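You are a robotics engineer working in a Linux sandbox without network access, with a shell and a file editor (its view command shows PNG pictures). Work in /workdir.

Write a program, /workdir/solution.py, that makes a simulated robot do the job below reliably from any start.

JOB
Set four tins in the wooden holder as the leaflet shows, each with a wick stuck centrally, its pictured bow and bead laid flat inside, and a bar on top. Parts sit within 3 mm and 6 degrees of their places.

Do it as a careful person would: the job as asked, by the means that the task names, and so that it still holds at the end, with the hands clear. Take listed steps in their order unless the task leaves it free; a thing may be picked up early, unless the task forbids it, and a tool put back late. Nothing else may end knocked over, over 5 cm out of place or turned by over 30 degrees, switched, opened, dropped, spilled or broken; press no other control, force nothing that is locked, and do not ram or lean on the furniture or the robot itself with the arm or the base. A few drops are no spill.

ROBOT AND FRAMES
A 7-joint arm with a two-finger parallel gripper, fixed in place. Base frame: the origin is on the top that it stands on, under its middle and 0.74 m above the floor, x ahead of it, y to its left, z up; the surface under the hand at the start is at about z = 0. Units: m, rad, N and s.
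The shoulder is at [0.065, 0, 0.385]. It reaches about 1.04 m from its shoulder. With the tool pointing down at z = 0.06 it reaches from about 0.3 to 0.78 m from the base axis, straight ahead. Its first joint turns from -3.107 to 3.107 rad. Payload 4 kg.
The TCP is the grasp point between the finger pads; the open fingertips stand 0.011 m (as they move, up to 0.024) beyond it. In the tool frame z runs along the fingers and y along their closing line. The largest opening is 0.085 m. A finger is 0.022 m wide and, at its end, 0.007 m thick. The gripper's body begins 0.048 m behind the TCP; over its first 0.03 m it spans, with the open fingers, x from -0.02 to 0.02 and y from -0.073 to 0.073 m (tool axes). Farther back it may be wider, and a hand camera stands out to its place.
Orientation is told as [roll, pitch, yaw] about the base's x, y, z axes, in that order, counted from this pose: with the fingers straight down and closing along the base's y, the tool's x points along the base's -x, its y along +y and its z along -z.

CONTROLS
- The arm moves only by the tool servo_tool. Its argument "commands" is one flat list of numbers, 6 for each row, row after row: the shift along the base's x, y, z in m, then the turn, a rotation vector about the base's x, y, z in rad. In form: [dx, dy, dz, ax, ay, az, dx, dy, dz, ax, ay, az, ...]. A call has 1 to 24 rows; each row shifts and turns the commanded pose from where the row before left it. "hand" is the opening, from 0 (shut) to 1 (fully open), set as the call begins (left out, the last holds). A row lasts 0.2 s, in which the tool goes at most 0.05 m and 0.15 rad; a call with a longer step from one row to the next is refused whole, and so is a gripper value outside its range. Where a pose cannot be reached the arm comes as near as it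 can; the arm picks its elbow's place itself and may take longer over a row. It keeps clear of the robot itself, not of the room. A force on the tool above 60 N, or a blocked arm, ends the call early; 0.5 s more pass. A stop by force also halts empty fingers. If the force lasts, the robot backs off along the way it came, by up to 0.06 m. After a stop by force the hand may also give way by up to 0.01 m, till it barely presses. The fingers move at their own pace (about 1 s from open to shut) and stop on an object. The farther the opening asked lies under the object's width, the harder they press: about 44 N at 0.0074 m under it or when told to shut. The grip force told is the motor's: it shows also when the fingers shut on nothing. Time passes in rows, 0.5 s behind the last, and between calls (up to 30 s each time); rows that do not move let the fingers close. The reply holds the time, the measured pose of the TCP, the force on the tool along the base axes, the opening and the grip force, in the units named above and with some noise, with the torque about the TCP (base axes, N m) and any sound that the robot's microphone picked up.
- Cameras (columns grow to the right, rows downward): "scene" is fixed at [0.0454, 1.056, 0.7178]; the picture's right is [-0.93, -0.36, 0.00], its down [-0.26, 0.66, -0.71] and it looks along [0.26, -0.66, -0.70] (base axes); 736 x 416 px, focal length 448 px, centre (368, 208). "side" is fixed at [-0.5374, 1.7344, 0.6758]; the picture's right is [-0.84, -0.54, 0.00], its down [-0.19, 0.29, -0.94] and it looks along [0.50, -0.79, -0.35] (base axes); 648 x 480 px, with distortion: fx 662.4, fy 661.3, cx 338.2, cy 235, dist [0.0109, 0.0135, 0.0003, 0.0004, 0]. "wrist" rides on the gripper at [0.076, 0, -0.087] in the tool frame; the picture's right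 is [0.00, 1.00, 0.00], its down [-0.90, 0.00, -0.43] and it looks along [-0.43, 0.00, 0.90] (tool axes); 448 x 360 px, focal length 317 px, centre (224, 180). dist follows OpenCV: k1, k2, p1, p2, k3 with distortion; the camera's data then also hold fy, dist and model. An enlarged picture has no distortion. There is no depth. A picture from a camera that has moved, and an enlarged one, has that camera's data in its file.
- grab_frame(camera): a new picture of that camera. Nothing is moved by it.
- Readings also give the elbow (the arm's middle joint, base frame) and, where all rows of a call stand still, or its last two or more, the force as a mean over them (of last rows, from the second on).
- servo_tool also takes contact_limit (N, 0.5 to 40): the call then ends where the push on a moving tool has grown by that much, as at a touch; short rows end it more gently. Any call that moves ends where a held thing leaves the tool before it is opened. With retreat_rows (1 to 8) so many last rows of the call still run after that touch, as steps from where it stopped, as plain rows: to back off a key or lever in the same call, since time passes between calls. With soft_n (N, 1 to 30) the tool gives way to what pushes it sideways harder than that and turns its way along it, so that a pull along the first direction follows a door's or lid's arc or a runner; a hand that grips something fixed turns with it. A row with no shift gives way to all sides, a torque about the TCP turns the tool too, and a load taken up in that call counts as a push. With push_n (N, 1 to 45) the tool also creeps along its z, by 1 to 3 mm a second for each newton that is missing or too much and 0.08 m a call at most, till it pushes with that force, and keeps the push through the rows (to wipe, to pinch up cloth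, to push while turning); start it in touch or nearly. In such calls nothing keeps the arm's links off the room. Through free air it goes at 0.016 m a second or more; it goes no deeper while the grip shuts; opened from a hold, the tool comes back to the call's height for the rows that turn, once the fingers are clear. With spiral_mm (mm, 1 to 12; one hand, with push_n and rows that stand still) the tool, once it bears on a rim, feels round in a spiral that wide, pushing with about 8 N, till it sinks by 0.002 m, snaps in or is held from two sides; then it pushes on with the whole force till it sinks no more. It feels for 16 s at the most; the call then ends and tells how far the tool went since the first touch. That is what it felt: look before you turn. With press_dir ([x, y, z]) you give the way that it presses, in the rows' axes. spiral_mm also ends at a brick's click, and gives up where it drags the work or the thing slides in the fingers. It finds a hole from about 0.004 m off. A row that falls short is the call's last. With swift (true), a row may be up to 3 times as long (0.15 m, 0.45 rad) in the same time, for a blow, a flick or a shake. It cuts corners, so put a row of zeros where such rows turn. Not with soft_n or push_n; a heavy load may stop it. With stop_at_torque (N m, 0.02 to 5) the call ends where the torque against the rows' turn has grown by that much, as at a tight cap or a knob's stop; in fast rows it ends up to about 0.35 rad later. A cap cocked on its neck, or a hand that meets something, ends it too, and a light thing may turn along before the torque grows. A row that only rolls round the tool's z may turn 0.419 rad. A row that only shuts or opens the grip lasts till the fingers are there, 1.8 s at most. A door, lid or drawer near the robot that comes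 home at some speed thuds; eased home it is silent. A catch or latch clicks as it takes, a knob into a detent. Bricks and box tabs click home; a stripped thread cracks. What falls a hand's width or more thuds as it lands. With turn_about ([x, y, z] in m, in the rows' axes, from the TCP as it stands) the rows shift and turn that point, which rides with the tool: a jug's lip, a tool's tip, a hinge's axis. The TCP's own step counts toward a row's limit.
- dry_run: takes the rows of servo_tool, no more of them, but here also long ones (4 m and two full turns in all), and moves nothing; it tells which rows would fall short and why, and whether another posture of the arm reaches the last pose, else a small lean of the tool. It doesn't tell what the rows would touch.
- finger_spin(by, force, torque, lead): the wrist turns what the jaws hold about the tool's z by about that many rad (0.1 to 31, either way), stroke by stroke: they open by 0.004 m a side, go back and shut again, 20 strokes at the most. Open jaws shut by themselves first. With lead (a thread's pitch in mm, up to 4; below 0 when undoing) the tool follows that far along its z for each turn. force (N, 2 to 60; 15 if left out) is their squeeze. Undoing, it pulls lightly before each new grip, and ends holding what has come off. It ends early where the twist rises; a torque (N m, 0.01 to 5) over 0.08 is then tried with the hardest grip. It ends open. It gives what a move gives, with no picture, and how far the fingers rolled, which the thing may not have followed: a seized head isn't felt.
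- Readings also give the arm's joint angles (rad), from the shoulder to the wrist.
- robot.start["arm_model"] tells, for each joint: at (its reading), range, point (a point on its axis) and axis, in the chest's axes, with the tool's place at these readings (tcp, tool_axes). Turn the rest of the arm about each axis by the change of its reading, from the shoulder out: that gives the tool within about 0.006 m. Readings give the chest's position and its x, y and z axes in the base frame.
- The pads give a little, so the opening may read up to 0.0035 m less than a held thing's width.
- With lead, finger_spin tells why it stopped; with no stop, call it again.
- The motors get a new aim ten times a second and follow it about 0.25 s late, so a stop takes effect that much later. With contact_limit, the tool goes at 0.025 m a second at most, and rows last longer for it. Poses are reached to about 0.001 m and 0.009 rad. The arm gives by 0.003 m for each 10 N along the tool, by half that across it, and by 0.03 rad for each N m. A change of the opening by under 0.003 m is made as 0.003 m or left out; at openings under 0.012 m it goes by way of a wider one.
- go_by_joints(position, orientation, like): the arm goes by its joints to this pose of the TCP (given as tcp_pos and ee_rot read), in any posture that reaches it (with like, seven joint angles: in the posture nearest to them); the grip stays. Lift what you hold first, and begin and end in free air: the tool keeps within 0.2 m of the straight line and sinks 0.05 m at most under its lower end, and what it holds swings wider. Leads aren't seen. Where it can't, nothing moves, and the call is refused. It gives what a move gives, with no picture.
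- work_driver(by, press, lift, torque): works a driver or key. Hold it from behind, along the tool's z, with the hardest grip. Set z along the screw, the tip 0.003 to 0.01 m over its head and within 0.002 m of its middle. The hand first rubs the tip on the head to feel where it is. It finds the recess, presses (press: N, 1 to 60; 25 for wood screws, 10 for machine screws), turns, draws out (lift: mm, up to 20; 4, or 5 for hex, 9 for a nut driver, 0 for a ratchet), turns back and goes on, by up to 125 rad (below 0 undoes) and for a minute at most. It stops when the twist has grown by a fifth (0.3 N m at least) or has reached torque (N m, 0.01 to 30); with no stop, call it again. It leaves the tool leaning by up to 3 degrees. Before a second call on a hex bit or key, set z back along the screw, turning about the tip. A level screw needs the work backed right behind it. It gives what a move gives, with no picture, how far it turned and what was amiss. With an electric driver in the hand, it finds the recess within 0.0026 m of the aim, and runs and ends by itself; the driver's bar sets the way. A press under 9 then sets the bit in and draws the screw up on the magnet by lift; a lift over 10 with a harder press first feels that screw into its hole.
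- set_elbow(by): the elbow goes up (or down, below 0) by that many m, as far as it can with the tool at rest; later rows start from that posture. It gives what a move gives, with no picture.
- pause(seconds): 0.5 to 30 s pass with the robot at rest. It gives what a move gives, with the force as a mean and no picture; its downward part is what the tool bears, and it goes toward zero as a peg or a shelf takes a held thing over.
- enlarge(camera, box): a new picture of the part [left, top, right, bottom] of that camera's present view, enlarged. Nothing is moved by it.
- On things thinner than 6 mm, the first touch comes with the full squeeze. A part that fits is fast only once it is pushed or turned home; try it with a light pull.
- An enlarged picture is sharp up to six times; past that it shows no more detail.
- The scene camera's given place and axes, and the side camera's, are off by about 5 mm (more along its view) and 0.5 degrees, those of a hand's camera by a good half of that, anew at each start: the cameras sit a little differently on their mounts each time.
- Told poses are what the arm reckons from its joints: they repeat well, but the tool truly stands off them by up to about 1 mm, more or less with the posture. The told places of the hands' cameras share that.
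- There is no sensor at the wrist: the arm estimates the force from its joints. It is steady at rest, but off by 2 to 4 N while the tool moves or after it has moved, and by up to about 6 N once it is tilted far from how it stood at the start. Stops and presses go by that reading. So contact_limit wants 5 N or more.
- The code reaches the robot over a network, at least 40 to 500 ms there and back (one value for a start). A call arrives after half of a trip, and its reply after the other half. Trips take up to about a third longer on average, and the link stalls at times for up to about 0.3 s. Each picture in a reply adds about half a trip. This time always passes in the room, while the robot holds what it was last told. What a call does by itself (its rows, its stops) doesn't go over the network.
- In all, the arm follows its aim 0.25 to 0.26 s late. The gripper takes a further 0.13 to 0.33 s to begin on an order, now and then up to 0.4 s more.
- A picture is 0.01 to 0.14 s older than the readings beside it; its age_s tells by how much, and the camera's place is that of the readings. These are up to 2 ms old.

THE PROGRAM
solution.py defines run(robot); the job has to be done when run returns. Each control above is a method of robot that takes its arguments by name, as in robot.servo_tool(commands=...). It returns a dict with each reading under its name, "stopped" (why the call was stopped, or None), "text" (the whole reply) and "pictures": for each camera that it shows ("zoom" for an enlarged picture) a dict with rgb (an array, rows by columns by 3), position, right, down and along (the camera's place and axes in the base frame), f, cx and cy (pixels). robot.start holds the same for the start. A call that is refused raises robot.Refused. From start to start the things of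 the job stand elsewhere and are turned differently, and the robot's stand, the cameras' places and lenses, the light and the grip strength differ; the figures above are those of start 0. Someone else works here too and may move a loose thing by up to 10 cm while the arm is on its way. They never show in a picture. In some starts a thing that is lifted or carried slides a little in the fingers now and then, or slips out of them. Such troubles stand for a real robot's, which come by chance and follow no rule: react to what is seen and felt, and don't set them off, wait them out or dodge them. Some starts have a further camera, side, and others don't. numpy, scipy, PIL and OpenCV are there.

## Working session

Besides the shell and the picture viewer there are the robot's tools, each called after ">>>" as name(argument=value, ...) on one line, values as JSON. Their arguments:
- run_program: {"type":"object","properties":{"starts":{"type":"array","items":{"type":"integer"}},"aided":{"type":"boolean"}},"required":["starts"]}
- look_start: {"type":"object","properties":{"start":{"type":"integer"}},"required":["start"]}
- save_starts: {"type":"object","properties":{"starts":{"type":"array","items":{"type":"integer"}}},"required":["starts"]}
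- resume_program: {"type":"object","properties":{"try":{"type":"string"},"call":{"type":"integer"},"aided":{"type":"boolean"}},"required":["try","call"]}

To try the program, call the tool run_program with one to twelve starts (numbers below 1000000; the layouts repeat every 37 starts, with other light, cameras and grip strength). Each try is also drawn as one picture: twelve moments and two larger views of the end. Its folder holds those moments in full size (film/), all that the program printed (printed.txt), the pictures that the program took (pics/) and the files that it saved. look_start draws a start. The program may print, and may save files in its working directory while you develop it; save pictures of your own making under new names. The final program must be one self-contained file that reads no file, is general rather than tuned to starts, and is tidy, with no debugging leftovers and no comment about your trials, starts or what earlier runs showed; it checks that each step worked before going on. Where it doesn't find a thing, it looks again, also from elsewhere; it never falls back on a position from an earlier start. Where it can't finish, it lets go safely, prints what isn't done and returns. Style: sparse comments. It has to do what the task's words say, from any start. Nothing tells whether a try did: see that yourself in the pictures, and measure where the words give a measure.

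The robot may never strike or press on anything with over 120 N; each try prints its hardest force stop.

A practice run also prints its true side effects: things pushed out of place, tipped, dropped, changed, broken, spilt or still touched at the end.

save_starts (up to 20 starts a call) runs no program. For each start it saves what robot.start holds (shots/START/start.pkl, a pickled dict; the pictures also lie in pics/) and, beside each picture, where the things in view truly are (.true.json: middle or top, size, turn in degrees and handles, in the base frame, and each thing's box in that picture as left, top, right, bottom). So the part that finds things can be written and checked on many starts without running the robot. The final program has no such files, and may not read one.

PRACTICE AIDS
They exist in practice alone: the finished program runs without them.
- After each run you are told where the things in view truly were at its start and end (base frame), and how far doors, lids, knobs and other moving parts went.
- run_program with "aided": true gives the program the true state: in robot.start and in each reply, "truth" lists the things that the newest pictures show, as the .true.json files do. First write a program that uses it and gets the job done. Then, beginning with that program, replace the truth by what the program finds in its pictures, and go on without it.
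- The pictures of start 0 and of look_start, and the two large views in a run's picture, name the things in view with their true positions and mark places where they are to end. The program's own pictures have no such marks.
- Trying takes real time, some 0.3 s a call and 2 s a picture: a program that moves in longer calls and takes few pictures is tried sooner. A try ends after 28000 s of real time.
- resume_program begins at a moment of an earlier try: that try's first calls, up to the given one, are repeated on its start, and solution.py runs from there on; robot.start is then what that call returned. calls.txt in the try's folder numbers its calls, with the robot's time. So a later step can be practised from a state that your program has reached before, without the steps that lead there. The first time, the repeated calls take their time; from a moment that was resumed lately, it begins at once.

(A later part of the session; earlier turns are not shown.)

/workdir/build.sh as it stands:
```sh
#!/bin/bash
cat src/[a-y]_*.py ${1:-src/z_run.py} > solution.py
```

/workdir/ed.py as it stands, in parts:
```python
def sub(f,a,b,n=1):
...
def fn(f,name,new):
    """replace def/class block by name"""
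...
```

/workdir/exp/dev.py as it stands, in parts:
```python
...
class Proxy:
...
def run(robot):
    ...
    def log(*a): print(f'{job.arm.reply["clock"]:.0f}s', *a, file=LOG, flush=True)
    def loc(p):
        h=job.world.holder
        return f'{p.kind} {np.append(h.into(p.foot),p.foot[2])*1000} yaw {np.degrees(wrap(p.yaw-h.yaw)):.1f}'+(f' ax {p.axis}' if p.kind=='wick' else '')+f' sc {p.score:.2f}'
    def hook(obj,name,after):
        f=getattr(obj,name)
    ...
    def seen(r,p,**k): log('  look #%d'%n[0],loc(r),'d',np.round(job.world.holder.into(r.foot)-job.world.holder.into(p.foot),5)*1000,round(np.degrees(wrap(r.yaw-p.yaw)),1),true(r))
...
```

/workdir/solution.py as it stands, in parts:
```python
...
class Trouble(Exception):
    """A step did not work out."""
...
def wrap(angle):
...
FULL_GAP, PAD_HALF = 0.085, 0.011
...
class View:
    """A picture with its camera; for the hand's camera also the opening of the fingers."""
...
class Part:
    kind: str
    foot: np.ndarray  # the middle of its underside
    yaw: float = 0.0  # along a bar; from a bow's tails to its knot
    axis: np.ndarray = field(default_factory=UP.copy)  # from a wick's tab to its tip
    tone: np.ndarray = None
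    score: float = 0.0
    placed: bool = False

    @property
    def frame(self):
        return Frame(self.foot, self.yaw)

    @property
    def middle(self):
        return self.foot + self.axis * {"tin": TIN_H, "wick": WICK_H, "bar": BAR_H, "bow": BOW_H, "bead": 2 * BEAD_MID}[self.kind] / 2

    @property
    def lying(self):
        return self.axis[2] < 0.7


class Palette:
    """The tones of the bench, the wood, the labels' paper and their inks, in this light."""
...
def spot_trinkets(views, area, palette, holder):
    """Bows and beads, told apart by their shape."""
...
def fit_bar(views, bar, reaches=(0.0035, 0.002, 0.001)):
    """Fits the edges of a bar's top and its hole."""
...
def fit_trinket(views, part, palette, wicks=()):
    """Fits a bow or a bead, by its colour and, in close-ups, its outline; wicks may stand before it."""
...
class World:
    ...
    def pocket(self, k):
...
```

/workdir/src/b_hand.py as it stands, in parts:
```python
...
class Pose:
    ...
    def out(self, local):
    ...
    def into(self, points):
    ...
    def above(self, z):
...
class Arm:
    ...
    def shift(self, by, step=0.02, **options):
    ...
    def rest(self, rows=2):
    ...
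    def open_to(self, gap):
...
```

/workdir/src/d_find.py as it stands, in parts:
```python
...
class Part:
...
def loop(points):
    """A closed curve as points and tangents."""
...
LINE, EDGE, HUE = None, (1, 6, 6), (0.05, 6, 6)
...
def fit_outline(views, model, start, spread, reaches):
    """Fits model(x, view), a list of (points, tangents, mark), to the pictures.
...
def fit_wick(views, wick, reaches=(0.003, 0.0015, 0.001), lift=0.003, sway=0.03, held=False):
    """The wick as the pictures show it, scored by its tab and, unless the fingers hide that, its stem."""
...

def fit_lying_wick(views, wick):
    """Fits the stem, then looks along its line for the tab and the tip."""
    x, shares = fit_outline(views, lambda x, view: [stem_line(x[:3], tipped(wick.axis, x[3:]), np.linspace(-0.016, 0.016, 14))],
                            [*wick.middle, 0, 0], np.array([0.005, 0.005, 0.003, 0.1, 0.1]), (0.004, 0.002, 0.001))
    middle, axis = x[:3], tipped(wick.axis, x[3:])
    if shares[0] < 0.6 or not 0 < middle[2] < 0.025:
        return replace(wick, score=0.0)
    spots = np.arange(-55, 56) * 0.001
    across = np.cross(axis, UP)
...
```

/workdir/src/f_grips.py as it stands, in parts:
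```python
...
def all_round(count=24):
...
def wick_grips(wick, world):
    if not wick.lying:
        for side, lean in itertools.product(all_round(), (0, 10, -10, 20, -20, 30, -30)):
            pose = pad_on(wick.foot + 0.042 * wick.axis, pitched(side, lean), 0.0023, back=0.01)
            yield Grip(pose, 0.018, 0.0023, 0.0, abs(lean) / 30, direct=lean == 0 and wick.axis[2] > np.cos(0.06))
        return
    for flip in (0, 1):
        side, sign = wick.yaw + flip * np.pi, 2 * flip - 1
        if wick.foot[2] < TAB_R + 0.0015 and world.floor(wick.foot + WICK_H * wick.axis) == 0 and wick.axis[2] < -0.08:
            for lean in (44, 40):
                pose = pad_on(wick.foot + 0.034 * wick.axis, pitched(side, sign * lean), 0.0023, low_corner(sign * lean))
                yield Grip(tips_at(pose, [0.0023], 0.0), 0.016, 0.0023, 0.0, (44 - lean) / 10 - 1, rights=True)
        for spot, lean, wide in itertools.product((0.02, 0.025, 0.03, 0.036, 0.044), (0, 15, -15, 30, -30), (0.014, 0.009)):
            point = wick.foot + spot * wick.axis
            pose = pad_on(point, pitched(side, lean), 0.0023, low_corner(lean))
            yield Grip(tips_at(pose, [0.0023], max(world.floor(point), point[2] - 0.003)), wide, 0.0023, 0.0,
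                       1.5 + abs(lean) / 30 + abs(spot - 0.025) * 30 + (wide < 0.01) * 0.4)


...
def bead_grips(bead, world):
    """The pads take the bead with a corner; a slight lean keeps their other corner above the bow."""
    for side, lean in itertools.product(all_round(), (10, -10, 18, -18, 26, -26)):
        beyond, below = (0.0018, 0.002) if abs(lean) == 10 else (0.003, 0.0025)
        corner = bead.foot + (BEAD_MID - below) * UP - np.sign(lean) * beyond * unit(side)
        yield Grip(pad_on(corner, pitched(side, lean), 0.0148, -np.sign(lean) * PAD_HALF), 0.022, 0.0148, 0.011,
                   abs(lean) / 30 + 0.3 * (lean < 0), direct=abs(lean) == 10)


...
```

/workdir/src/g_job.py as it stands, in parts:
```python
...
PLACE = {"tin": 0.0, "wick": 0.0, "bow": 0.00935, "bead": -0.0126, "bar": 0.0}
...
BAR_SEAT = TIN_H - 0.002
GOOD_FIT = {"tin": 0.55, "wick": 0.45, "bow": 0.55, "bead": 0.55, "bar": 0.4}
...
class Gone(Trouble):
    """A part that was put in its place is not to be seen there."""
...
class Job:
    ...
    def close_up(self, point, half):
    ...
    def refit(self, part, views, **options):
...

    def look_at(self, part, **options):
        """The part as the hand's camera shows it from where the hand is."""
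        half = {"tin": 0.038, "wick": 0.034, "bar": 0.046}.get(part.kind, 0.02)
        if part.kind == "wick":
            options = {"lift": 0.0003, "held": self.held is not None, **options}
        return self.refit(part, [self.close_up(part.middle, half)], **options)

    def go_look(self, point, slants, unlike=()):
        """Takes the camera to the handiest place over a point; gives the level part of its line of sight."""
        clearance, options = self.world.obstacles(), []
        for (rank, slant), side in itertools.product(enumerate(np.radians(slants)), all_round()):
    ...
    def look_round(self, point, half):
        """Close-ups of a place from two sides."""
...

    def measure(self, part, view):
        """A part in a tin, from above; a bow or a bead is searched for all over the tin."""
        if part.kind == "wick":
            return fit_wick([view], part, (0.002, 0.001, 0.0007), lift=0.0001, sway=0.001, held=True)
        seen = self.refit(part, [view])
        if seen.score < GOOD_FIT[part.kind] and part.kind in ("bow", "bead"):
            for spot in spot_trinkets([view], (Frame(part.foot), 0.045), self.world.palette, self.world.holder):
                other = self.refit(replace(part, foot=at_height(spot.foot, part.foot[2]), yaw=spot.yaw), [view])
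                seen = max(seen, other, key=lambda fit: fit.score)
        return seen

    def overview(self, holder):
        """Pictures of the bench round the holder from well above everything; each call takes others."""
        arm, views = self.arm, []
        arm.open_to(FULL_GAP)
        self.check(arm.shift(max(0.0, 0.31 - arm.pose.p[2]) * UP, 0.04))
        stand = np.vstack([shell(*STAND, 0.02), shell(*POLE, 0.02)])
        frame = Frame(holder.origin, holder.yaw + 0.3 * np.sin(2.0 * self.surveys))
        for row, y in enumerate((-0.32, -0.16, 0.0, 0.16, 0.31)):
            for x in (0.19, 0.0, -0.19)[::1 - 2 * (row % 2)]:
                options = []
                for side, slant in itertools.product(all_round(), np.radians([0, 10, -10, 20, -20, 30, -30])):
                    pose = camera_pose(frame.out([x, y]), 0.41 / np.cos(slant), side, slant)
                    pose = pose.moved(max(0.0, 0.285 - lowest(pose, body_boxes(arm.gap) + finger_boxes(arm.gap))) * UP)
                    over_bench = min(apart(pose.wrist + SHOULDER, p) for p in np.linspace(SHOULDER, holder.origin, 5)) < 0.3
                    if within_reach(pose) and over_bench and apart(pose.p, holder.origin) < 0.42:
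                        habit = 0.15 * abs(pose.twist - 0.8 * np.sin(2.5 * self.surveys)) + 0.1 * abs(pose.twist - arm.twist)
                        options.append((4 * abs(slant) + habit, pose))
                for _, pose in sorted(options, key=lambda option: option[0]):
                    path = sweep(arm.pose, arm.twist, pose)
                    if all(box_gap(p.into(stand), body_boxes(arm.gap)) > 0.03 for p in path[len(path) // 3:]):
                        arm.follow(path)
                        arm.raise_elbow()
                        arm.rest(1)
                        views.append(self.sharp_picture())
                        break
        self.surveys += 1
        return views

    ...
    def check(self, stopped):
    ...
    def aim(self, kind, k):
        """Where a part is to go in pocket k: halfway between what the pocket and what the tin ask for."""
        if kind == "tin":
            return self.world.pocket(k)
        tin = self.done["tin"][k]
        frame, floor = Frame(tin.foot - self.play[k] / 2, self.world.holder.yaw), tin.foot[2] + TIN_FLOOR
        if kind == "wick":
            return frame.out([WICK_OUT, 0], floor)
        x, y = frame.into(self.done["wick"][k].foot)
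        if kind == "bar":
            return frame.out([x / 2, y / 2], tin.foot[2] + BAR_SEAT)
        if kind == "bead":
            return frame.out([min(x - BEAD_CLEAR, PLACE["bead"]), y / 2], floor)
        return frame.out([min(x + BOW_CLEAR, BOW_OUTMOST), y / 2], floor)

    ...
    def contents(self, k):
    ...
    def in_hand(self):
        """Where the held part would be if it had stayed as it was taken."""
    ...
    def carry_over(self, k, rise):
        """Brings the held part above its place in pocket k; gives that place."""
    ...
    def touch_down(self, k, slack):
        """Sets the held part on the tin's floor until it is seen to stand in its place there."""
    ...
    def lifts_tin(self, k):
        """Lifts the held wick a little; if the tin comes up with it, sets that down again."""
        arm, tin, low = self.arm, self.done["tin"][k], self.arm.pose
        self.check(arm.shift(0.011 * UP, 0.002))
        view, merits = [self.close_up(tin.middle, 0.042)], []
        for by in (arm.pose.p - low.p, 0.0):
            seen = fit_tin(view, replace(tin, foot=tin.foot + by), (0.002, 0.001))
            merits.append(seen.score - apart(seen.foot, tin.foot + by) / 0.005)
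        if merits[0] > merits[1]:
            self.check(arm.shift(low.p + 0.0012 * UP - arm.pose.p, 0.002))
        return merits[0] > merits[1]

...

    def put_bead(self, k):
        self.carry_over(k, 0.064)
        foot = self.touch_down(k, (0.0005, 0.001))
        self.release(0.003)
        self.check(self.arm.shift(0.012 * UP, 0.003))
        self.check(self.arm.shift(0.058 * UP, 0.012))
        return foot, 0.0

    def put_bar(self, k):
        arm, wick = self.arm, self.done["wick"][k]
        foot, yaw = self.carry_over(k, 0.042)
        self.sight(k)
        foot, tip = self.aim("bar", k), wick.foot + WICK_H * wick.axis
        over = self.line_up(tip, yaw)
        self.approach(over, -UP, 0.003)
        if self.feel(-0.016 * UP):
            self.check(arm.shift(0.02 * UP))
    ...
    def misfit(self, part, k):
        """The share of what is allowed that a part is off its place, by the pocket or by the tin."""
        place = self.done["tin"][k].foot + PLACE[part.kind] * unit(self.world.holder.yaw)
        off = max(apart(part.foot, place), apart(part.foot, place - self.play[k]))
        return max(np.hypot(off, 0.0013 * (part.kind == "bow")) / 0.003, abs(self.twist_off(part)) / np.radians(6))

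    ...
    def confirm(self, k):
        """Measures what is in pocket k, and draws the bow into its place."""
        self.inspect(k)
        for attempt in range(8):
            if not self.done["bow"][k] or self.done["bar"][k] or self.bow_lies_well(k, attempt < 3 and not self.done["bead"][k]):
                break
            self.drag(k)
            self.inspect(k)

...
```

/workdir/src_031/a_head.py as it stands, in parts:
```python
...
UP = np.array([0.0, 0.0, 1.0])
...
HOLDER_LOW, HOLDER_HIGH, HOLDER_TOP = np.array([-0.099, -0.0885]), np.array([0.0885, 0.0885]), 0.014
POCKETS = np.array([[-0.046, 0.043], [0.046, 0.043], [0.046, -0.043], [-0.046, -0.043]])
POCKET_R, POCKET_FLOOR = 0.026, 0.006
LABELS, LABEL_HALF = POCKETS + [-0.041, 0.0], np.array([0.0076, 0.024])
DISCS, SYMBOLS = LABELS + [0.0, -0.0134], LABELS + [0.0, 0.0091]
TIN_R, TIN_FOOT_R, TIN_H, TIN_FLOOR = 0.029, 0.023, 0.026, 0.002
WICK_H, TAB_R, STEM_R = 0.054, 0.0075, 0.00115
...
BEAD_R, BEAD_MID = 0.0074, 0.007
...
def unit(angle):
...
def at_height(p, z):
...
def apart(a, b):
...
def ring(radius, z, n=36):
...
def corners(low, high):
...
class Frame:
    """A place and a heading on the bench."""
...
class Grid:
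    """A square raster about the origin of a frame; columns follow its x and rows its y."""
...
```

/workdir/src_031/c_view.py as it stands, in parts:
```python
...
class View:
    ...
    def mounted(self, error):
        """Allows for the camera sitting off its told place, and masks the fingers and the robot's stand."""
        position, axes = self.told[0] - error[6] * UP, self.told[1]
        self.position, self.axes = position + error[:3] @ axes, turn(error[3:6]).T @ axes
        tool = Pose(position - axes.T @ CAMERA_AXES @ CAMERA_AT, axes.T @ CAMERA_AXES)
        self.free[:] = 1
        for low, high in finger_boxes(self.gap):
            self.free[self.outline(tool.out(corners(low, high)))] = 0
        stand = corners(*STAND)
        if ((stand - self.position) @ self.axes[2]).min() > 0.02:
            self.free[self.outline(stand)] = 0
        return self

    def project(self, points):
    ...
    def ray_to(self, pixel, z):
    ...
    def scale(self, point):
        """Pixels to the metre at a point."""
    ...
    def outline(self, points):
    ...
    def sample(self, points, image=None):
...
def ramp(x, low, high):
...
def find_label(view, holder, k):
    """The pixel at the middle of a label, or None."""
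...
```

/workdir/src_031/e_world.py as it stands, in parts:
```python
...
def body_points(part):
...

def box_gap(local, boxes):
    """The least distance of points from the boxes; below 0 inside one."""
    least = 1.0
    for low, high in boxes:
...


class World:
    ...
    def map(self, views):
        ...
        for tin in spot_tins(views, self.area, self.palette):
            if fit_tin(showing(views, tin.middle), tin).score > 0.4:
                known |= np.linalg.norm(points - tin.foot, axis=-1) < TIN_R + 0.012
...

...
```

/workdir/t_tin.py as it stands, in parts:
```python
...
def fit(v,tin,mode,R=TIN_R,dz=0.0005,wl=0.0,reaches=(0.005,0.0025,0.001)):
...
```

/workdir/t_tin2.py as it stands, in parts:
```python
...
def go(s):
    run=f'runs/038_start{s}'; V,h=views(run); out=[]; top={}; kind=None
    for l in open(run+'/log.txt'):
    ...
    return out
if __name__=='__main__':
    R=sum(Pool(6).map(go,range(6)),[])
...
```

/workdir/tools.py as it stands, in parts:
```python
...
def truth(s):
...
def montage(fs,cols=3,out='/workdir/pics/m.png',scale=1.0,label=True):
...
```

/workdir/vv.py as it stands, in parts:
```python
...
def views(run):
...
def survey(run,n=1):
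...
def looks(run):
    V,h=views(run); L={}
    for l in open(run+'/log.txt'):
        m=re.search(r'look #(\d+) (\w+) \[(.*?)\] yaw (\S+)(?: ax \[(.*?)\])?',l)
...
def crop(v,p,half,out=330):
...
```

```bash
cd /workdir && cp -r src src_bak_042 && python - <<'E'
from ed import *
sub('a_head','TIN_R, TIN_FOOT_R, TIN_H, TIN_FLOOR = 0.029, 0.023, 0.026, 0.002','TIN_R, TIN_FOOT_R, TIN_H, TIN_FLOOR, FLOOR_R = 0.029, 0.023, 0.026, 0.002, 0.0221')
fn('d_find','fit_tin','''
def fit_rim(views, tin, reaches=(0.005, 0.0025, 0.001)):
    rim, along = loop(ring(TIN_R, TIN_H - 0.0005, 60))
    x, shares = fit_outline(views, lambda x, view: [(at_height(x, tin.foot[2]) + rim, along, HUE)],
                            tin.foot[:2], np.array([0.01, 0.01]), reaches)
    return replace(tin, foot=at_height(x, tin.foot[2]), score=shares[0])


def fit_tin(views, tin):
    """Finds a tin by its rim. The rim's gleam pulls that fit aside, so the edge of the floor refines it."""
    tin = fit_rim(views, tin)
    edge, along = loop(ring(FLOOR_R, TIN_FLOOR, 72))

    def shown(view):
        eye = view.position - tin.foot - edge
        return np.linalg.norm((edge + eye * (TIN_H - TIN_FLOOR) / eye[:, 2:])[:, :2], axis=1) < TIN_R - 0.0028

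    x, _ = fit_outline([view for view in views if view.scale(tin.foot) > 2500 and shown(view).sum() > 20],
                       lambda x, view: [(at_height(x, tin.foot[2]) + edge[shown(view)], along[shown(view)], EDGE)],
                       tin.foot[:2], np.array([0.0012, 0.0012]), (0.0016, 0.0012, 0.0008))
    return replace(tin, foot=at_height(x, tin.foot[2]))
''')
sub('e_world','fit_tin(showing','fit_rim(showing')
sub('g_job','seen = fit_tin(view, replace','seen = fit_rim(view, replace')
sub('c_view','''            self.free[self.outline(tool.out(corners(low, high)))] = 0''','''            self.hide(tool.out(corners(low, high)))''')
sub('c_view','''            self.free[self.outline(stand)] = 0
        return self
''','''            self.hide(stand)
        return self

    def hide(self, points):
        self.free[self.outline(points)] = 0
''')
sub('f_grips','''    for side, lean in itertools.product(all_round(), (10, -10, 18, -18, 26, -26)):
        beyond, below = (0.0018, 0.002) if abs(lean) == 10 else (0.003, 0.0025)''','''    for side, lean in itertools.product(all_round(), (6.5, -6.5, 16, -16, 26, -26)):
        beyond, below = (0.0018, 0.0017) if abs(lean) < 10 else (0.003, 0.0025)''')
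sub('f_grips','direct=abs(lean) == 10)','direct=abs(lean) < 10)')
fn('g_job','look_at','''
    def look_at(self, part, **options):
        """The part as the hand's camera shows it from where the hand is."""
        view = self.close_up(part.middle, {"tin": 0.038, "wick": 0.034, "bar": 0.046}.get(part.kind, 0.02))
        if self.held and self.held.kind != part.kind:
            view.hide(hull_points(self.in_hand()))
        if part.kind == "wick":
            options = {"lift": 0.0003, "held": self.held is not None, **options}
        return self.refit(part, [view], **options)
''')
sub('e_world','''def box_gap(''','''def hull_points(part):
    """Points round all that a part hides from above."""
    points = body_points(part)
    if part.kind == "wick":
        return points
    points = np.vstack([points, points - np.outer(points[:, 2] - part.foot[2], UP) * (part.kind != "bead")])
    return (points[:, None] + ring(0.001, 0, 4)).reshape(-1, 3)


def box_gap(''')
fn('g_job','put_bead','''
    def put_bead(self, k):
        """The fingers open no farther than they must, as the tin's wall is close behind them."""
        arm = self.arm
        self.carry_over(k, 0.064)
        foot = self.touch_down(k, (0.0005, 0.001))
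        before, self.held = arm.gap, None
        for wider in (0.001, 0.0016, 0.003, 0.0045):
            arm.open_to(before + wider)
            arm.rest(1)
            if arm.gap > max(before + 0.0006, 2 * BEAD_R + 0.0004):
                break
        self.check(arm.shift(0.012 * UP + 0.0015 * unit(self.world.holder.yaw), 0.003))
        self.check(arm.shift(0.058 * UP, 0.012))
        return foot, 0.0
''')
sub('g_job','''        if kind == "bar":
            wick = self.done["wick"][k]
            wick.axis = fit_wick(self.look_round(wick.middle, 0.036), wick, lift=0.0005, sway=0.05).axis
''','')
sub('g_job','frame.out([x / 2, y / 2], tin.foot[2] + BAR_SEAT)','frame.out([0.6 * x, 0.6 * y], tin.foot[2] + BAR_SEAT)')
sub('g_job','wick.foot + WICK_H * wick.axis\n        over','wick.foot + WICK_H * UP\n        over')
E
grep -n "hull_points\|def inspect" src/*.py
```

```text
src/e_world.py:64:def hull_points(part):
src/g_job.py:65:            view.hide(hull_points(self.in_hand()))
src/g_job.py:91:    def inspect(self, k):
```

```bash
cd /workdir && cat > t_w.py <<'E'
from vv import *
def tipfit(v,w):
    c,a=loop(ring(0.00115,WICK_H-0.0004,16))
    x,s=fit_outline([v],lambda x,view:[(at_height(x,w.foot[2])+c,a,HUE)],w.foot[:2],np.array([.002,.002]),(0.001,0.0007,0.0005))
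    return at_height(x,w.foot[2]),s[0]
for s in range(6):
    run=f'runs/038_start{s}'; V,h=views(run); T={k:[] for k in range(4)}
    for l in open(run+'/log.txt'):
        m=re.search(r'INSPECT #(\d+) (\d).*wick',l)
        if m and 'bar' not in l:
            n,k=int(m[1]),int(m[2]); t=fit_tin([V[n]],Part('tin',h.out(POCKETS[k],POCKET_FLOOR))); f=Frame(t.foot,h.yaw)
            w0=T[k][0][1] if T[k] else np.array([-.002,0.0005])
            w=fit_wick([V[n]],Part('wick',f.out(w0,.008)),(0.002,0.001,0.0007),lift=0.0001,sway=0.001,held=True)
            p,sc=tipfit(V[n],replace(w,foot=f.out(w0,.008) if T[k] else w.foot))
            T[k].append((l.count('|'),f.into(w.foot),f.into(p)))
    for k in T:
        if T[k]: print(s,k,T[k][0][1]*1000,'tab',*[f'{c}:{np.linalg.norm(w-T[k][0][1])*1000:.1f}' for c,w,p in T[k][1:]],'| tip',*[f'{np.linalg.norm(p-T[k][0][1])*1000:.1f}' for c,w,p in T[k]])
E
python t_w.py
```

```text
0 0 [-2.12  0.66] tab 3:0.1 3:0.2 4:0.6 | tip 0.2 0.2 0.1 0.2
0 1 [-2.02  0.42] tab 3:0.1 3:0.0 4:0.4 4:0.2 | tip 0.2 0.2 0.2 0.2 0.2
0 2 [-2.22 -1.14] tab 3:0.7 3:1.0 4:1.0 | tip 0.7 0.5 0.4 0.4
0 3 [-2.57 -1.01] tab 3:0.3 4:0.4 | tip 0.6 0.3 0.4
1 0 [-2.11  0.04] tab 3:0.2 3:0.1 | tip 0.2 0.3 0.3
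1 1 [-1.7   0.37] tab 3:0.0 3:0.2 3:0.1 3:0.1 | tip 0.2 0.2 0.2 0.2 0.2
1 2 [-1.94 -0.36] tab | tip 0.6
1 3 [-2.5  -0.65] tab | tip 0.7
2 0 [-1.73  0.48] tab 3:0.1 3:0.2 3:0.3 3:0.2 4:0.3 | tip 0.2 0.2 0.2 0.1 0.3 0.1
2 1 [-1.74  0.15] tab 3:0.0 4:0.3 4:0.2 | tip 0.3 0.3 0.3 0.3
2 2 [-1.49  0.72] tab 3:0.2 3:0.2 3:0.2 3:0.1 4:0.2 4:0.3 4:0.2 4:0.3 | tip 0.1 0.1 0.1 0.1 0.1 0.1 0.1 0.1 0.1
2 3 [-2.28 -1.06] tab 3:0.9 4:0.6 4:0.3 | tip 0.8 0.5 0.7 0.7
3 0 [-1.81  0.08] tab 3:0.2 3:0.2 4:0.4 4:0.2 | tip 0.1 0.2 0.1 0.2 0.1
3 1 [-1.79  0.62] tab 3:0.2 3:0.3 3:0.3 4:0.5 4:0.3 4:0.5 4:0.6 4:0.4 | tip 0.1 0.1 0.1 0.2 0.2 0.2 0.1 0.1 0.1
3 2 [-1.38 -0.3 ] tab 3:0.1 3:0.2 4:0.2 4:0.3 | tip 0.1 0.1 0.2 0.1 0.1
3 3 [-2.05 -0.04] tab 3:0.1 4:0.5 | tip 0.2 0.2 0.2
4 0 [-2.09  0.96] tab 3:0.4 4:0.9 4:0.5 4:0.3 | tip 0.2 0.7 0.7 0.5 0.5
4 1 [-1.55  1.2 ] tab 3:0.2 3:0.3 3:0.2 3:0.2 3:0.2 4:0.5 4:0.3 | tip 0.1 0.2 0.3 0.3 0.3 0.3 0.2 0.2
4 2 [-1.66  0.96] tab 3:0.1 3:0.1 4:0.2 4:0.3 | tip 0.1 0.2 0.2 0.2 0.2
4 3 [-1.43 -0.02] tab 3:0.3 3:0.2 3:0.2 3:0.4 4:0.2 4:0.3 | tip 0.1 0.2 0.2 0.3 0.2 0.2 0.3
5 0 [-2.33  0.29] tab 3:0.3 3:0.2 4:0.3 | tip 0.4 0.4 0.4 0.4
5 1 [-1.79  0.17] tab 3:0.3 3:0.3 3:0.4 4:0.4 4:0.4 | tip 0.3 0.3 0.3 0.2 0.2 0.2
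5 2 [-1.75  0.18] tab 3:0.0 3:0.1 3:0.1 4:0.3 4:0.1 | tip 0.3 0.2 0.3 0.3 0.3 0.1
5 3 [-1.45  0.2 ] tab 3:0.2 3:0.2 3:0.3 3:0.2 4:0.5 4:0.4 | tip 0.2 0.3 0.3 0.4 0.3 0.2 0.3
```

```bash
cd /workdir && cat > t_w.py <<'E'
from vv import *
def tipfit(v,w,mark):
    c,a=loop(ring(0.00115,WICK_H-0.0004,16))
    x,s=fit_outline([v],lambda x,view:[(at_height(x,w.foot[2])+c,a,mark)],w.foot[:2],np.array([.002,.002]),(0.0012,0.0008,0.0005))
    return at_height(x,w.foot[2]),s[0]
ims=[]
for s in range(6):
    run=f'runs/038_start{s}'; V,h=views(run); T={k:[] for k in range(4)}
    for l in open(run+'/log.txt'):
        m=re.search(r'INSPECT #(\d+) (\d).*tin \[(.*?)\].*wick \[(.*?)\]',l)
        if m:
            n,k=int(m[1]),int(m[2]); t=fit_tin([V[n]],Part('tin',h.out(POCKETS[k],POCKET_FLOOR))); f=Frame(t.foot,h.yaw)
            w0=(np.array(m[4].split(),float)-np.array(m[3].split(),float))/1000
            w=Part('wick',f.out(w0,.008))
            r=[tipfit(V[n],w,mk_) for mk_ in (HUE,EDGE)]
            bad=tipfit(V[n],replace(w,foot=f.out(w0+[0,.004],.008)),HUE)[1]
            T[k].append(('bar' in l,f.into(r[0][0]),r[0][1],f.into(r[1][0]),r[1][1],bad))
            if k==2 and (len(T[k])==1 or 'bar' in l):
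                im,mark=crop(V[n],w.foot+WICK_H*UP,0.008,220); mark(r[0][0]+ring(.00115,WICK_H,16)); ims.append(im)
    for k in T:
        if T[k]:
            A=[t for t in T[k] if not t[0]]; B=[t for t in T[k] if t[0]]
            print(s,k,'hue',np.mean([t[1] for t in A],0)*1000,np.std([t[1] for t in A],0).max().round(5)*1000,'min',min(t[2] for t in A).round(2),'edge',np.mean([t[3] for t in A],0)*1000,np.std([t[3] for t in A],0).max().round(5)*1000,'wrong',max(t[5] for t in A).round(2),[(t[1]*1000,t[2].round(2)) for t in B][:1])
montage(ims,6)
E
python t_w.py | sed 's/np.float64//g; s/array//g'
```

```text
0 0 hue [-2.29  0.58] 0.05 min 1.0 edge [-2.35  0.79] 0.17 wrong 0.38 [(([-1.59,  0.6 ]), (1.0))]
0 1 hue [-2.25  0.37] 0.01 min 1.0 edge [-2.5   0.49] 0.05 wrong 0.37 [(([-2.56,  0.69]), (1.0))]
0 2 hue [-2.01 -0.41] 0.18000000000000002 min 0.85 edge [-2.03 -0.36] 0.36000000000000004 wrong 0.44 [(([-2.07, -0.34]), (0.9))]
0 3 hue [-2.57 -0.58] 0.1 min 0.86 edge [-2.47 -0.46] 0.17 wrong 0.64 [(([-2.6 , -0.25]), (0.93))]
1 0 hue [-2.21 -0.22] 0.04 min 1.0 edge [-2.41 -0.09] 0.060000000000000005 wrong 0.42 []
1 1 hue [-1.91  0.31] 0.01 min 1.0 edge [-2.1   0.46] 0.060000000000000005 wrong 0.41 []
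1 2 hue [-1.71  0.23] 0.0 min 0.91 edge [-1.87 -0.01] 0.0 wrong 0.46 []
1 3 hue [-2.3   0.03] 0.0 min 0.89 edge [-2.23  0.01] 0.0 wrong 0.45 []
2 0 hue [-1.81  0.36] 0.08 min 1.0 edge [-1.8   0.67] 0.13999999999999999 wrong 0.41 [(([-2.2 ,  0.72]), (1.0))]
2 1 hue [-1.96 -0.05] 0.04 min 1.0 edge [-2.12  0.11] 0.09000000000000001 wrong 0.38 [(([-1.87,  0.05]), (1.0))]
2 2 hue [-1.53  0.66] 0.030000000000000002 min 1.0 edge [-1.58  0.93] 0.13999999999999999 wrong 0.41 [(([-1.56,  1.26]), (0.97))]
2 3 hue [-2.28 -0.39] 0.12000000000000001 min 0.89 edge [-2.21 -0.3 ] 0.18000000000000002 wrong 0.45 [(([-2.22,  0.04]), (0.94))]
3 0 hue [-1.87 -0.04] 0.06999999999999999 min 1.0 edge [-1.84  0.22] 0.12999999999999998 wrong 0.4 [(([-1.96,  0.37]), (1.0))]
3 1 hue [-1.73  0.58] 0.42000000000000004 min 0.33 edge [-1.82  0.78] 0.15 wrong 0.38 [(([-0.27,  2.19]), (0.71))]
3 2 hue [-1.51 -0.39] 0.030000000000000002 min 1.0 edge [-1.88 -0.22] 0.05 wrong 0.14 [(([-2.16, -0.41]), (0.99))]
3 3 hue [-2.18 -0.15] 0.05 min 1.0 edge [-2.2  0. ] 0.13999999999999999 wrong 0.41 []
4 0 hue [-3.06  0.92] 0.64 min 1.0 edge [-3.05  1.1 ] 0.66 wrong 0.41 [(([-2.91,  0.96]), (0.98))]
4 1 hue [-1.7   1.32] 0.12999999999999998 min 1.0 edge [-1.65  1.46] 0.08 wrong 0.44 [(([-2.08,  1.55]), (1.0))]
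4 2 hue [-1.84  0.97] 0.060000000000000005 min 1.0 edge [-1.92  1.04] 0.060000000000000005 wrong 0.51 [(([-2.09,  1.15]), (0.98))]
4 3 hue [-1.65 -0.02] 0.060000000000000005 min 1.0 edge [-1.59  0.11] 0.11 wrong 0.45 [(([-2.09,  0.27]), (0.99))]
5 0 hue [-2.31 -0.08] 0.05 min 1.0 edge [-2.5   0.15] 0.1 wrong 0.45 [(([-2.56,  0.15]), (1.0))]
5 1 hue [-1.78 -0.07] 0.08 min 1.0 edge [-1.79  0.09] 0.1 wrong 0.47 [(([-2.14,  0.41]), (0.98))]
5 2 hue [-1.85 -0.  ] 0.13999999999999999 min 1.0 edge [-2.07  0.28] 0.04 wrong 0.49 [(([-2.1 ,  0.31]), (1.0))]
5 3 hue [-1.63  0.01] 0.12999999999999998 min 1.0 edge [-1.66  0.25] 0.09000000000000001 wrong 0.45 [(([-1.94,  0.38]), (0.98))]
```

View /workdir/pics/m.png

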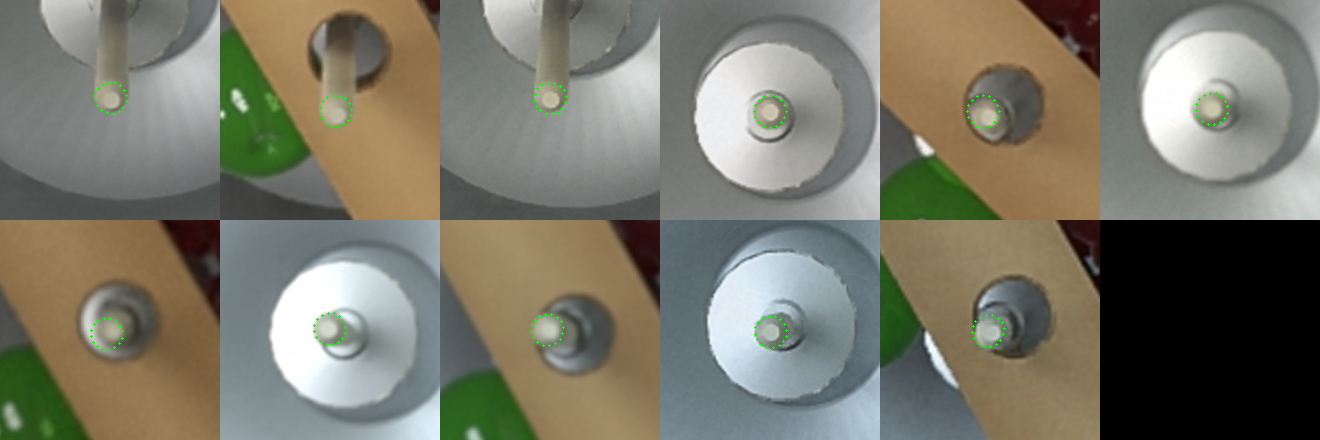

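```bash
cd /workdir && cat > t_b.py <<'E'
from vv import *
def beads(runs):
    out=[]
    for run in runs:
        V,h=views(run); seen=set()
        for l in open(run+'/log.txt'):
            m=re.search(r'INSPECT #(\d+) (\d).*bead \[(.*?)\] \S+ \S+ \S+ t(\d+)',l)
            if m and 'bar' not in l and (m[2],m[4]) not in seen:
                seen.add((m[2],m[4])); n,k=int(m[1]),int(m[2]); px=find_label(V[n-1],h,k); off=V[n-1].ray_to(px,HOLDER_TOP)-h.out(LABELS[k],HOLDER_TOP)
                out.append((V[n],Frame(h.out(POCKETS[k])+off,h.yaw).out(np.array(m[3].split(),float)/1000,.008),int(m[4]),run[-10:]))
    return out
if __name__=='__main__':
    ims=[]
    for v,p,t,r in beads([f'runs/038_start{s}' for s in range(6)]):
        im,_=crop(v,p+BEAD_MID*UP,0.0095,165); cv2.putText(im,f'{r[-1]} t{t}',(2,12),0,.45,(0,255,255)); ims.append(im)
    montage(ims,8)
E
python t_b.py
```

```text
(no output)
```

View /workdir/pics/m.png

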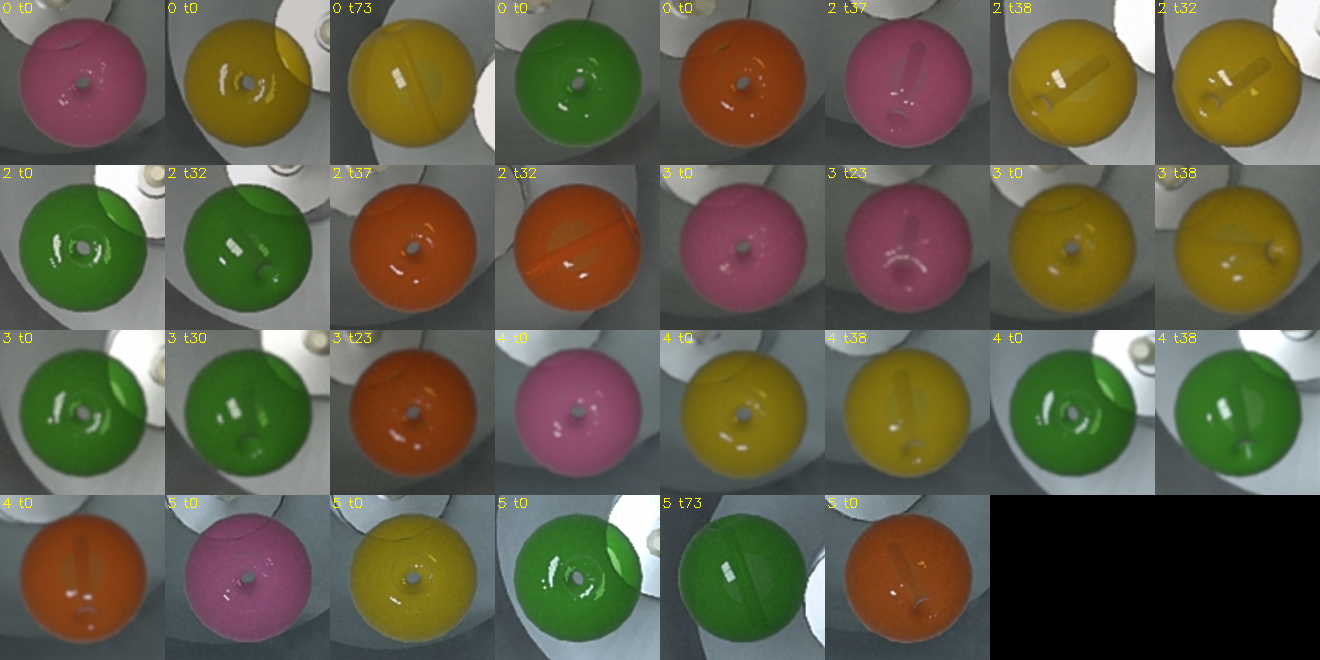

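```bash
cd /workdir && python - <<'E'
from tools import *
import collections
c=collections.Counter(t['name'] for s in range(20) for t in truth(s)); print(c)
E
python - <<'E'
from ed import *
sub('d_find','''def fit_lying_wick(''','''def fit_tip(view, wick):
    """An upright wick by its tip, from above: parts beside it may hide its tab."""
    tip, along = loop(ring(STEM_R, WICK_H - 0.0004, 16))
    fits = [fit_outline([view], lambda x, view: [(at_height(x, wick.foot[2]) + tip, along, HUE)], wick.foot[:2] + by[:2],
                        np.array([0.002, 0.002]), (0.0012, 0.0008, 0.0005)) for by in [np.zeros(3), *ring(0.0015, 0, 6)]]
    x, shares = max(fits, key=lambda fit: fit[1][0] - 30 * apart(fit[0], wick.foot))
    return replace(wick, foot=at_height(x, wick.foot[2]), score=ramp(shares[0], 0.4, 1))


def fit_lying_wick(''')
s=open('src/d_find.py').read().rstrip('\n')+'''


def sees_through(view, bead):
    """Whether the grey floor shows through a bead's hole; a gleam is grey as well, but brighter."""
    grid = Grid(Frame(bead.foot), 0.005, 0.00025)
    rgb, radius = view.sample(grid.points(bead.middle[2])) + 10, np.linalg.norm(grid.local, axis=-1)
    body, middle = np.median(rgb[radius > 0.002], axis=0), rgb[radius < 0.0008]
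    strong, weak = body.argmax(), body.argmin()
    dull = np.log(middle[:, strong] / middle[:, weak]) < 0.6 * np.log(body[strong] / body[weak])
    return (dull & (middle[:, strong] < 1.3 * body[strong])).sum() >= 4

'''
open('src/d_find.py','w').write(s)
E
python - <<'E'
from t_b import *
for v,p,t,r in beads([f'runs/038_start{s}' for s in range(6)]):
    grid = Grid(Frame(p), 0.005, 0.00025)
    rgb, radius = v.sample(grid.points(p[2]+BEAD_MID)) + 10, np.linalg.norm(grid.local, axis=-1)
    body, middle = np.median(rgb[radius > 0.002], axis=0), rgb[radius < 0.0008]
    strong, weak = body.argmax(), body.argmin()
    q=np.log(middle[:, strong] / middle[:, weak])/np.log(body[strong] / body[weak]); j=np.argsort(q)[:4]
    print(r[-1],t,sees_through(v,Part('bead',p)),q[j].max().round(2),(middle[j,strong]/body[strong]).max().round(2),np.degrees(apart(v.position,p)/.2).round(1),end=' | ')
E
```

```text
Counter({'unwicked tin': 80, 'tabbed wick': 60, 'wick bar': 60, 'puffy black bow': 20, 'large yellow bead': 20, 'puffy red bow': 20, 'large green bead': 20, 'puffy blue bow': 20, 'large pink bead': 20})
0 0 True 0.03 0.74 3.9 | 0 0 True 0.02 0.89 3.5 | 0 73 False 0.74 1.25 4.5 | 0 0 True 0.07 1.06 3.8 | 0 0 True 0.07 0.77 4.3 | 2 37 False 0.89 0.99 4.6 | 2 38 False 0.78 1.05 4.1 | 2 32 False 0.52 1.38 3.7 | 2 0 True 0.02 1.18 2.9 | 2 32 False 0.55 1.68 3.3 | 2 37 True 0.04 0.77 4.2 | 2 32 False 1.02 1.06 4.8 | 3 0 True 0.06 0.78 4.2 | 3 23 False 0.73 1.11 4.8 | 3 0 True 0.05 0.82 3.8 | 3 38 False 0.88 1.04 3.8 | 3 0 True 0.06 1.19 3.6 | 3 30 False 0.57 1.4 4.2 | 3 23 True 0.07 0.77 4.0 | 4 0 True -0.05 0.76 3.9 | 4 0 True -0.04 0.81 3.0 | 4 38 False 0.87 0.99 4.0 | 4 0 True 0.01 1.23 3.9 | 4 38 False 0.55 1.43 4.2 | 4 0 False 0.92 1.0 3.9 | 5 0 True -0.15 0.75 4.0 | 5 0 True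 -0.07 0.81 3.7 | 5 0 True -0.02 1.16 4.1 | 5 73 False 0.94 1.01 4.7 | 5 0 False 0.9 1.01 4.7 | 
```

```bash
cd /workdir && python - <<'E'
from ed import *
fn('d_find','sees_through','''
def sees_through(view, bead):
    """Whether the grey floor shows through a bead's hole; a gleam is grey as well, but brighter."""
    grid = Grid(Frame(bead.foot), 0.005, 0.00025)
    rgb, radius = view.sample(grid.points(bead.middle[2])) + 10, np.linalg.norm(grid.local, axis=-1)
    body, middle = np.median(rgb[radius > 0.002], axis=0), rgb[radius < 0.0008]
    strong, weak = body.argmax(), body.argmin()
    dull = np.log(middle[:, strong] / middle[:, weak]) < 0.35 * np.log(body[strong] / body[weak])
    return (dull & (middle[:, strong] < 1.6 * body[strong])).sum() >= 3
''')
sub('d_find','''    placed: bool = False
''','''    placed: bool = False
    flat: bool = True  # whether a bead's hole is upright, or a bow lies on its back
''')
fn('g_job','inspect','''
    def inspect(self, k):
        """Looks straight down at pocket k and measures what is in it against its label."""
        holder, label = self.world.holder, self.world.holder.out(LABELS[k], HOLDER_TOP)
        tin, wick, _, bead, bar = (parts[k] for parts in self.done.values())
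        self.arm.open_to(FULL_GAP)
        self.go_look(self.world.pocket(k) + 0.003 * PLACE["bead"] * unit(holder.yaw) / abs(PLACE["bead"]) * bool(bead), (0, -8, 8))
        view = self.close_up(label, 0.036)
        pixel = find_label(view, holder, k)
        if pixel is None:
            raise Trouble("a label is not where it was")
        off = view.ray_to(pixel, HOLDER_TOP) - label

        def measure(part, view):
            seen = self.measure(replace(part, foot=part.foot + off), view)
            if seen.score < GOOD_FIT[part.kind]:
                raise Gone(part)
            shift = at_height(seen.foot - off - part.foot, 0.0)
            for rider in inner if part is tin else [part]:
                rider.foot = rider.foot + shift
            part.yaw, part.score, part.flat = seen.yaw, seen.score, seen.flat
            return seen

        inner, view = [part for part in self.contents(k) if part is not bar], self.close_up(tin.middle, 0.034)
        if bar:
            view.hide(hull_points(measure(bar, self.close_up(bar.middle, 0.05))))
        for part in inner:
            if not (bar and part is wick):
                measure(part, view)
        self.play[k] = tin.foot - self.world.pocket(k)
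'''.replace('0.003 * PLACE["bead"] * unit(holder.yaw) / abs(PLACE["bead"]) * bool(bead)','(-0.003 * unit(holder.yaw) if bead else 0)'))
s=open('src/g_job.py').read()
a=s.index('    def measure(self, part, view):'); b=s.index('    def overview')
s=s[:a]+'''    def measure(self, part, view):
        """A part in a tin, from above; a bow or a bead is searched for all over the tin."""
        if part.kind == "wick":
            return fit_tip(view, part)
        seen = self.refit(part, [view])
        if seen.score < GOOD_FIT[part.kind] and part.kind in ("bow", "bead"):
            for spot in spot_trinkets([view], (Frame(part.foot), 0.045), self.world.palette, self.world.holder):
                other = self.refit(replace(part, foot=at_height(spot.foot, part.foot[2]), yaw=spot.yaw), [view])
                seen = max(seen, other, key=lambda fit: fit.score)
        return replace(seen, flat=part.kind != "bead" or sees_through(view, seen))

'''+s[b:]
open('src/g_job.py','w').write(s)
sub('g_job','''        """The share of what is allowed that a part is off its place, by the pocket or by the tin."""
''','''        """The share of what is allowed that a part is off its place, by the pocket or by the tin."""
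        if not part.flat:
            return np.inf
''')
sub('g_job','attempt < 3 and not self.done["bead"][k]):','attempt < 3):')
sub('g_job','if not self.done["bow"][k] or self.done["bar"][k] or','if not self.done["bow"][k] or self.done["bead"][k] or')
E
sed -i "s/if t\['name'\].split()\[-1\]//" exp/dev.py
python - <<'E'
s=open('/workdir/exp/dev.py').read()
s=s.replace("h=job.world.holder\n        return f\"TRUE","h=job.world.holder\n        if apart(t['centre'],p.middle)>0.03: return ''\n        return f\"TRUE")
open('/workdir/exp/dev.py','w').write(s)
E
./build.sh exp/dev.py; python -c "import ast;ast.parse(open('/workdir/solution.py').read())"; python - <<'E'
from vv import *
# offline check of the inspection with a bar on
for s in (0,2,4,5):
    run=f'runs/038_start{s}'; V,h=views(run); S,_=survey(run); pal=Palette(S,h)
    for l in open(run+'/log.txt'):
        m=re.search(r'INSPECT #(\d+) (\d).*bow \[(.*?)\] (\S+).*bead \[(.*?)\].*bar \[(.*?)\]',l)
        if m:
            n,k=int(m[1]),int(m[2]); v=V[n]; f=Frame(h.out(POCKETS[k]),h.yaw); P=lambda i,z:f.out(np.array(m[i].split(),float)/1000,z)
            bar=fit_bar([v],Part('bar',P(6,.03),h.yaw+np.pi/2)); v.hide(hull_points(bar))
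            t=fit_tin([v],Part('tin',f.out([0,0],.006)))
            v.scale=lambda p,v=v:max(View.scale(v,p),4001)
            b=fit_trinket([v],Part('bow',P(3,.008),h.yaw,tone=pal.inks['bow'][k]),pal); e=fit_trinket([v],Part('bead',P(5,.008),h.yaw,tone=pal.inks['bead'][k]),pal)
            print(s,k,'tin',f.into(t.foot)*1000,round(t.score,2),'bow',m[3],m[4],f.into(b.foot)*1000,np.degrees(wrap(b.yaw-h.yaw)).round(1),round(b.score,2),'bead',m[5],f.into(e.foot)*1000,round(e.score,2),sees_through(v,e))
E
```

```text
0 0 tin [0.29 0.25] 1.0 bow 11.77  1.19 -0.1 [11.75  1.21] -0.2 0.91 bead -13.44   0.31 [-13.39   0.36] 0.97 True
0 1 tin [-0.06 -0.08] 1.0 bow 10.81  0.06 0.0 [10.87  0.04] 0.0 0.92 bead -13.24   9.63 [-12.86   9.52] 0.92 False
0 2 tin [-0.33 -0.21] 0.98 bow 11.91  0.78 -0.4 [11.37  0.69] -0.4 0.87 bead -13.74   0.07 [-13.37  -3.88] 0.93 False
0 3 tin [-0.07 -0.01] 1.0 bow 11.15 -0.16 -1.1 [10.93 -0.23] -1.3 0.87 bead -13.98  -0.77 [-13.98  -0.77] 0.0 True
2 0 tin [-0.85  0.62] 1.0 bow 11.13 -0.21 -2.1 [11.05 -0.12] -2.2 0.91 bead -16.89   2.99 [-17.02   3.1 ] 0.96 False
2 1 tin [0.14 0.35] 1.0 bow 11.52  0.46 -0.0 [11.39  0.54] -0.2 0.92 bead -14.91  -0.38 [-14.78  -0.47] 0.9 False
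2 2 tin [-0.67  0.36] 1.0 bow 11.29  0.3  -0.4 [10.83  0.33] -0.3 0.87 bead -12.49  -3.56 [-12.65  -3.48] 0.94 False
2 3 tin [-0.72  0.34] 0.97 bow 10.48 -0.7  0.3 [ 9.99 -0.84] 0.2 0.85 bead -13.21  -8.85 [-13.11  -8.7 ] 0.9 False
4 0 tin [0.04 0.09] 1.0 bow 9.86 1.3  0.0 [9.81 0.85] 0.3 0.91 bead -15.63   0.67 [-15.64   0.39] 0.95 True
4 1 tin [-0.61  0.34] 1.0 bow 11.24  0.74 0.1 [10.72  0.82] 0.6 0.91 bead -16.38  -0.17 [-14.81   1.74] 0.92 False
4 2 tin [-0.07 -0.08] 1.0 bow 10.88  0.11 -0.2 [10.84  0.06] -0.2 0.89 bead -13.45  -5.11 [-12.92  -5.09] 0.93 False
4 3 tin [-0.37 -0.36] 0.99 bow 11.04 -0.26 1.2 [10.83 -0.27] 1.0 0.89 bead -15.49   1.18 [-15.16   1.34] 0.91 True
5 0 tin [ 0.23 -0.39] 1.0 bow 10.82 -1.49 -2.6 [11.04 -1.63] -2.4 0.92 bead -14.04   0.17 [-11.06   9.39] 0.94 False
5 1 tin [0.3  0.28] 1.0 bow 11.81 -0.49 -0.2 [11.69 -0.21] -0.2 0.92 bead -12.97   0.62 [-15.78  -0.29] 0.9 False
5 2 tin [ 0.16 -0.43] 1.0 bow 10.87  0.32 0.6 [11.27  0.41] 0.5 0.89 bead -13.02   9.05 [-12.4    9.11] 0.93 False
5 3 tin [-0.47 -0.42] 1.0 bow 11.12 -0.15 -1.1 [11.02 -0.32] -1.3 0.88 bead -16.16  -0.72 [-15.45   2.01] 0.92 False
```

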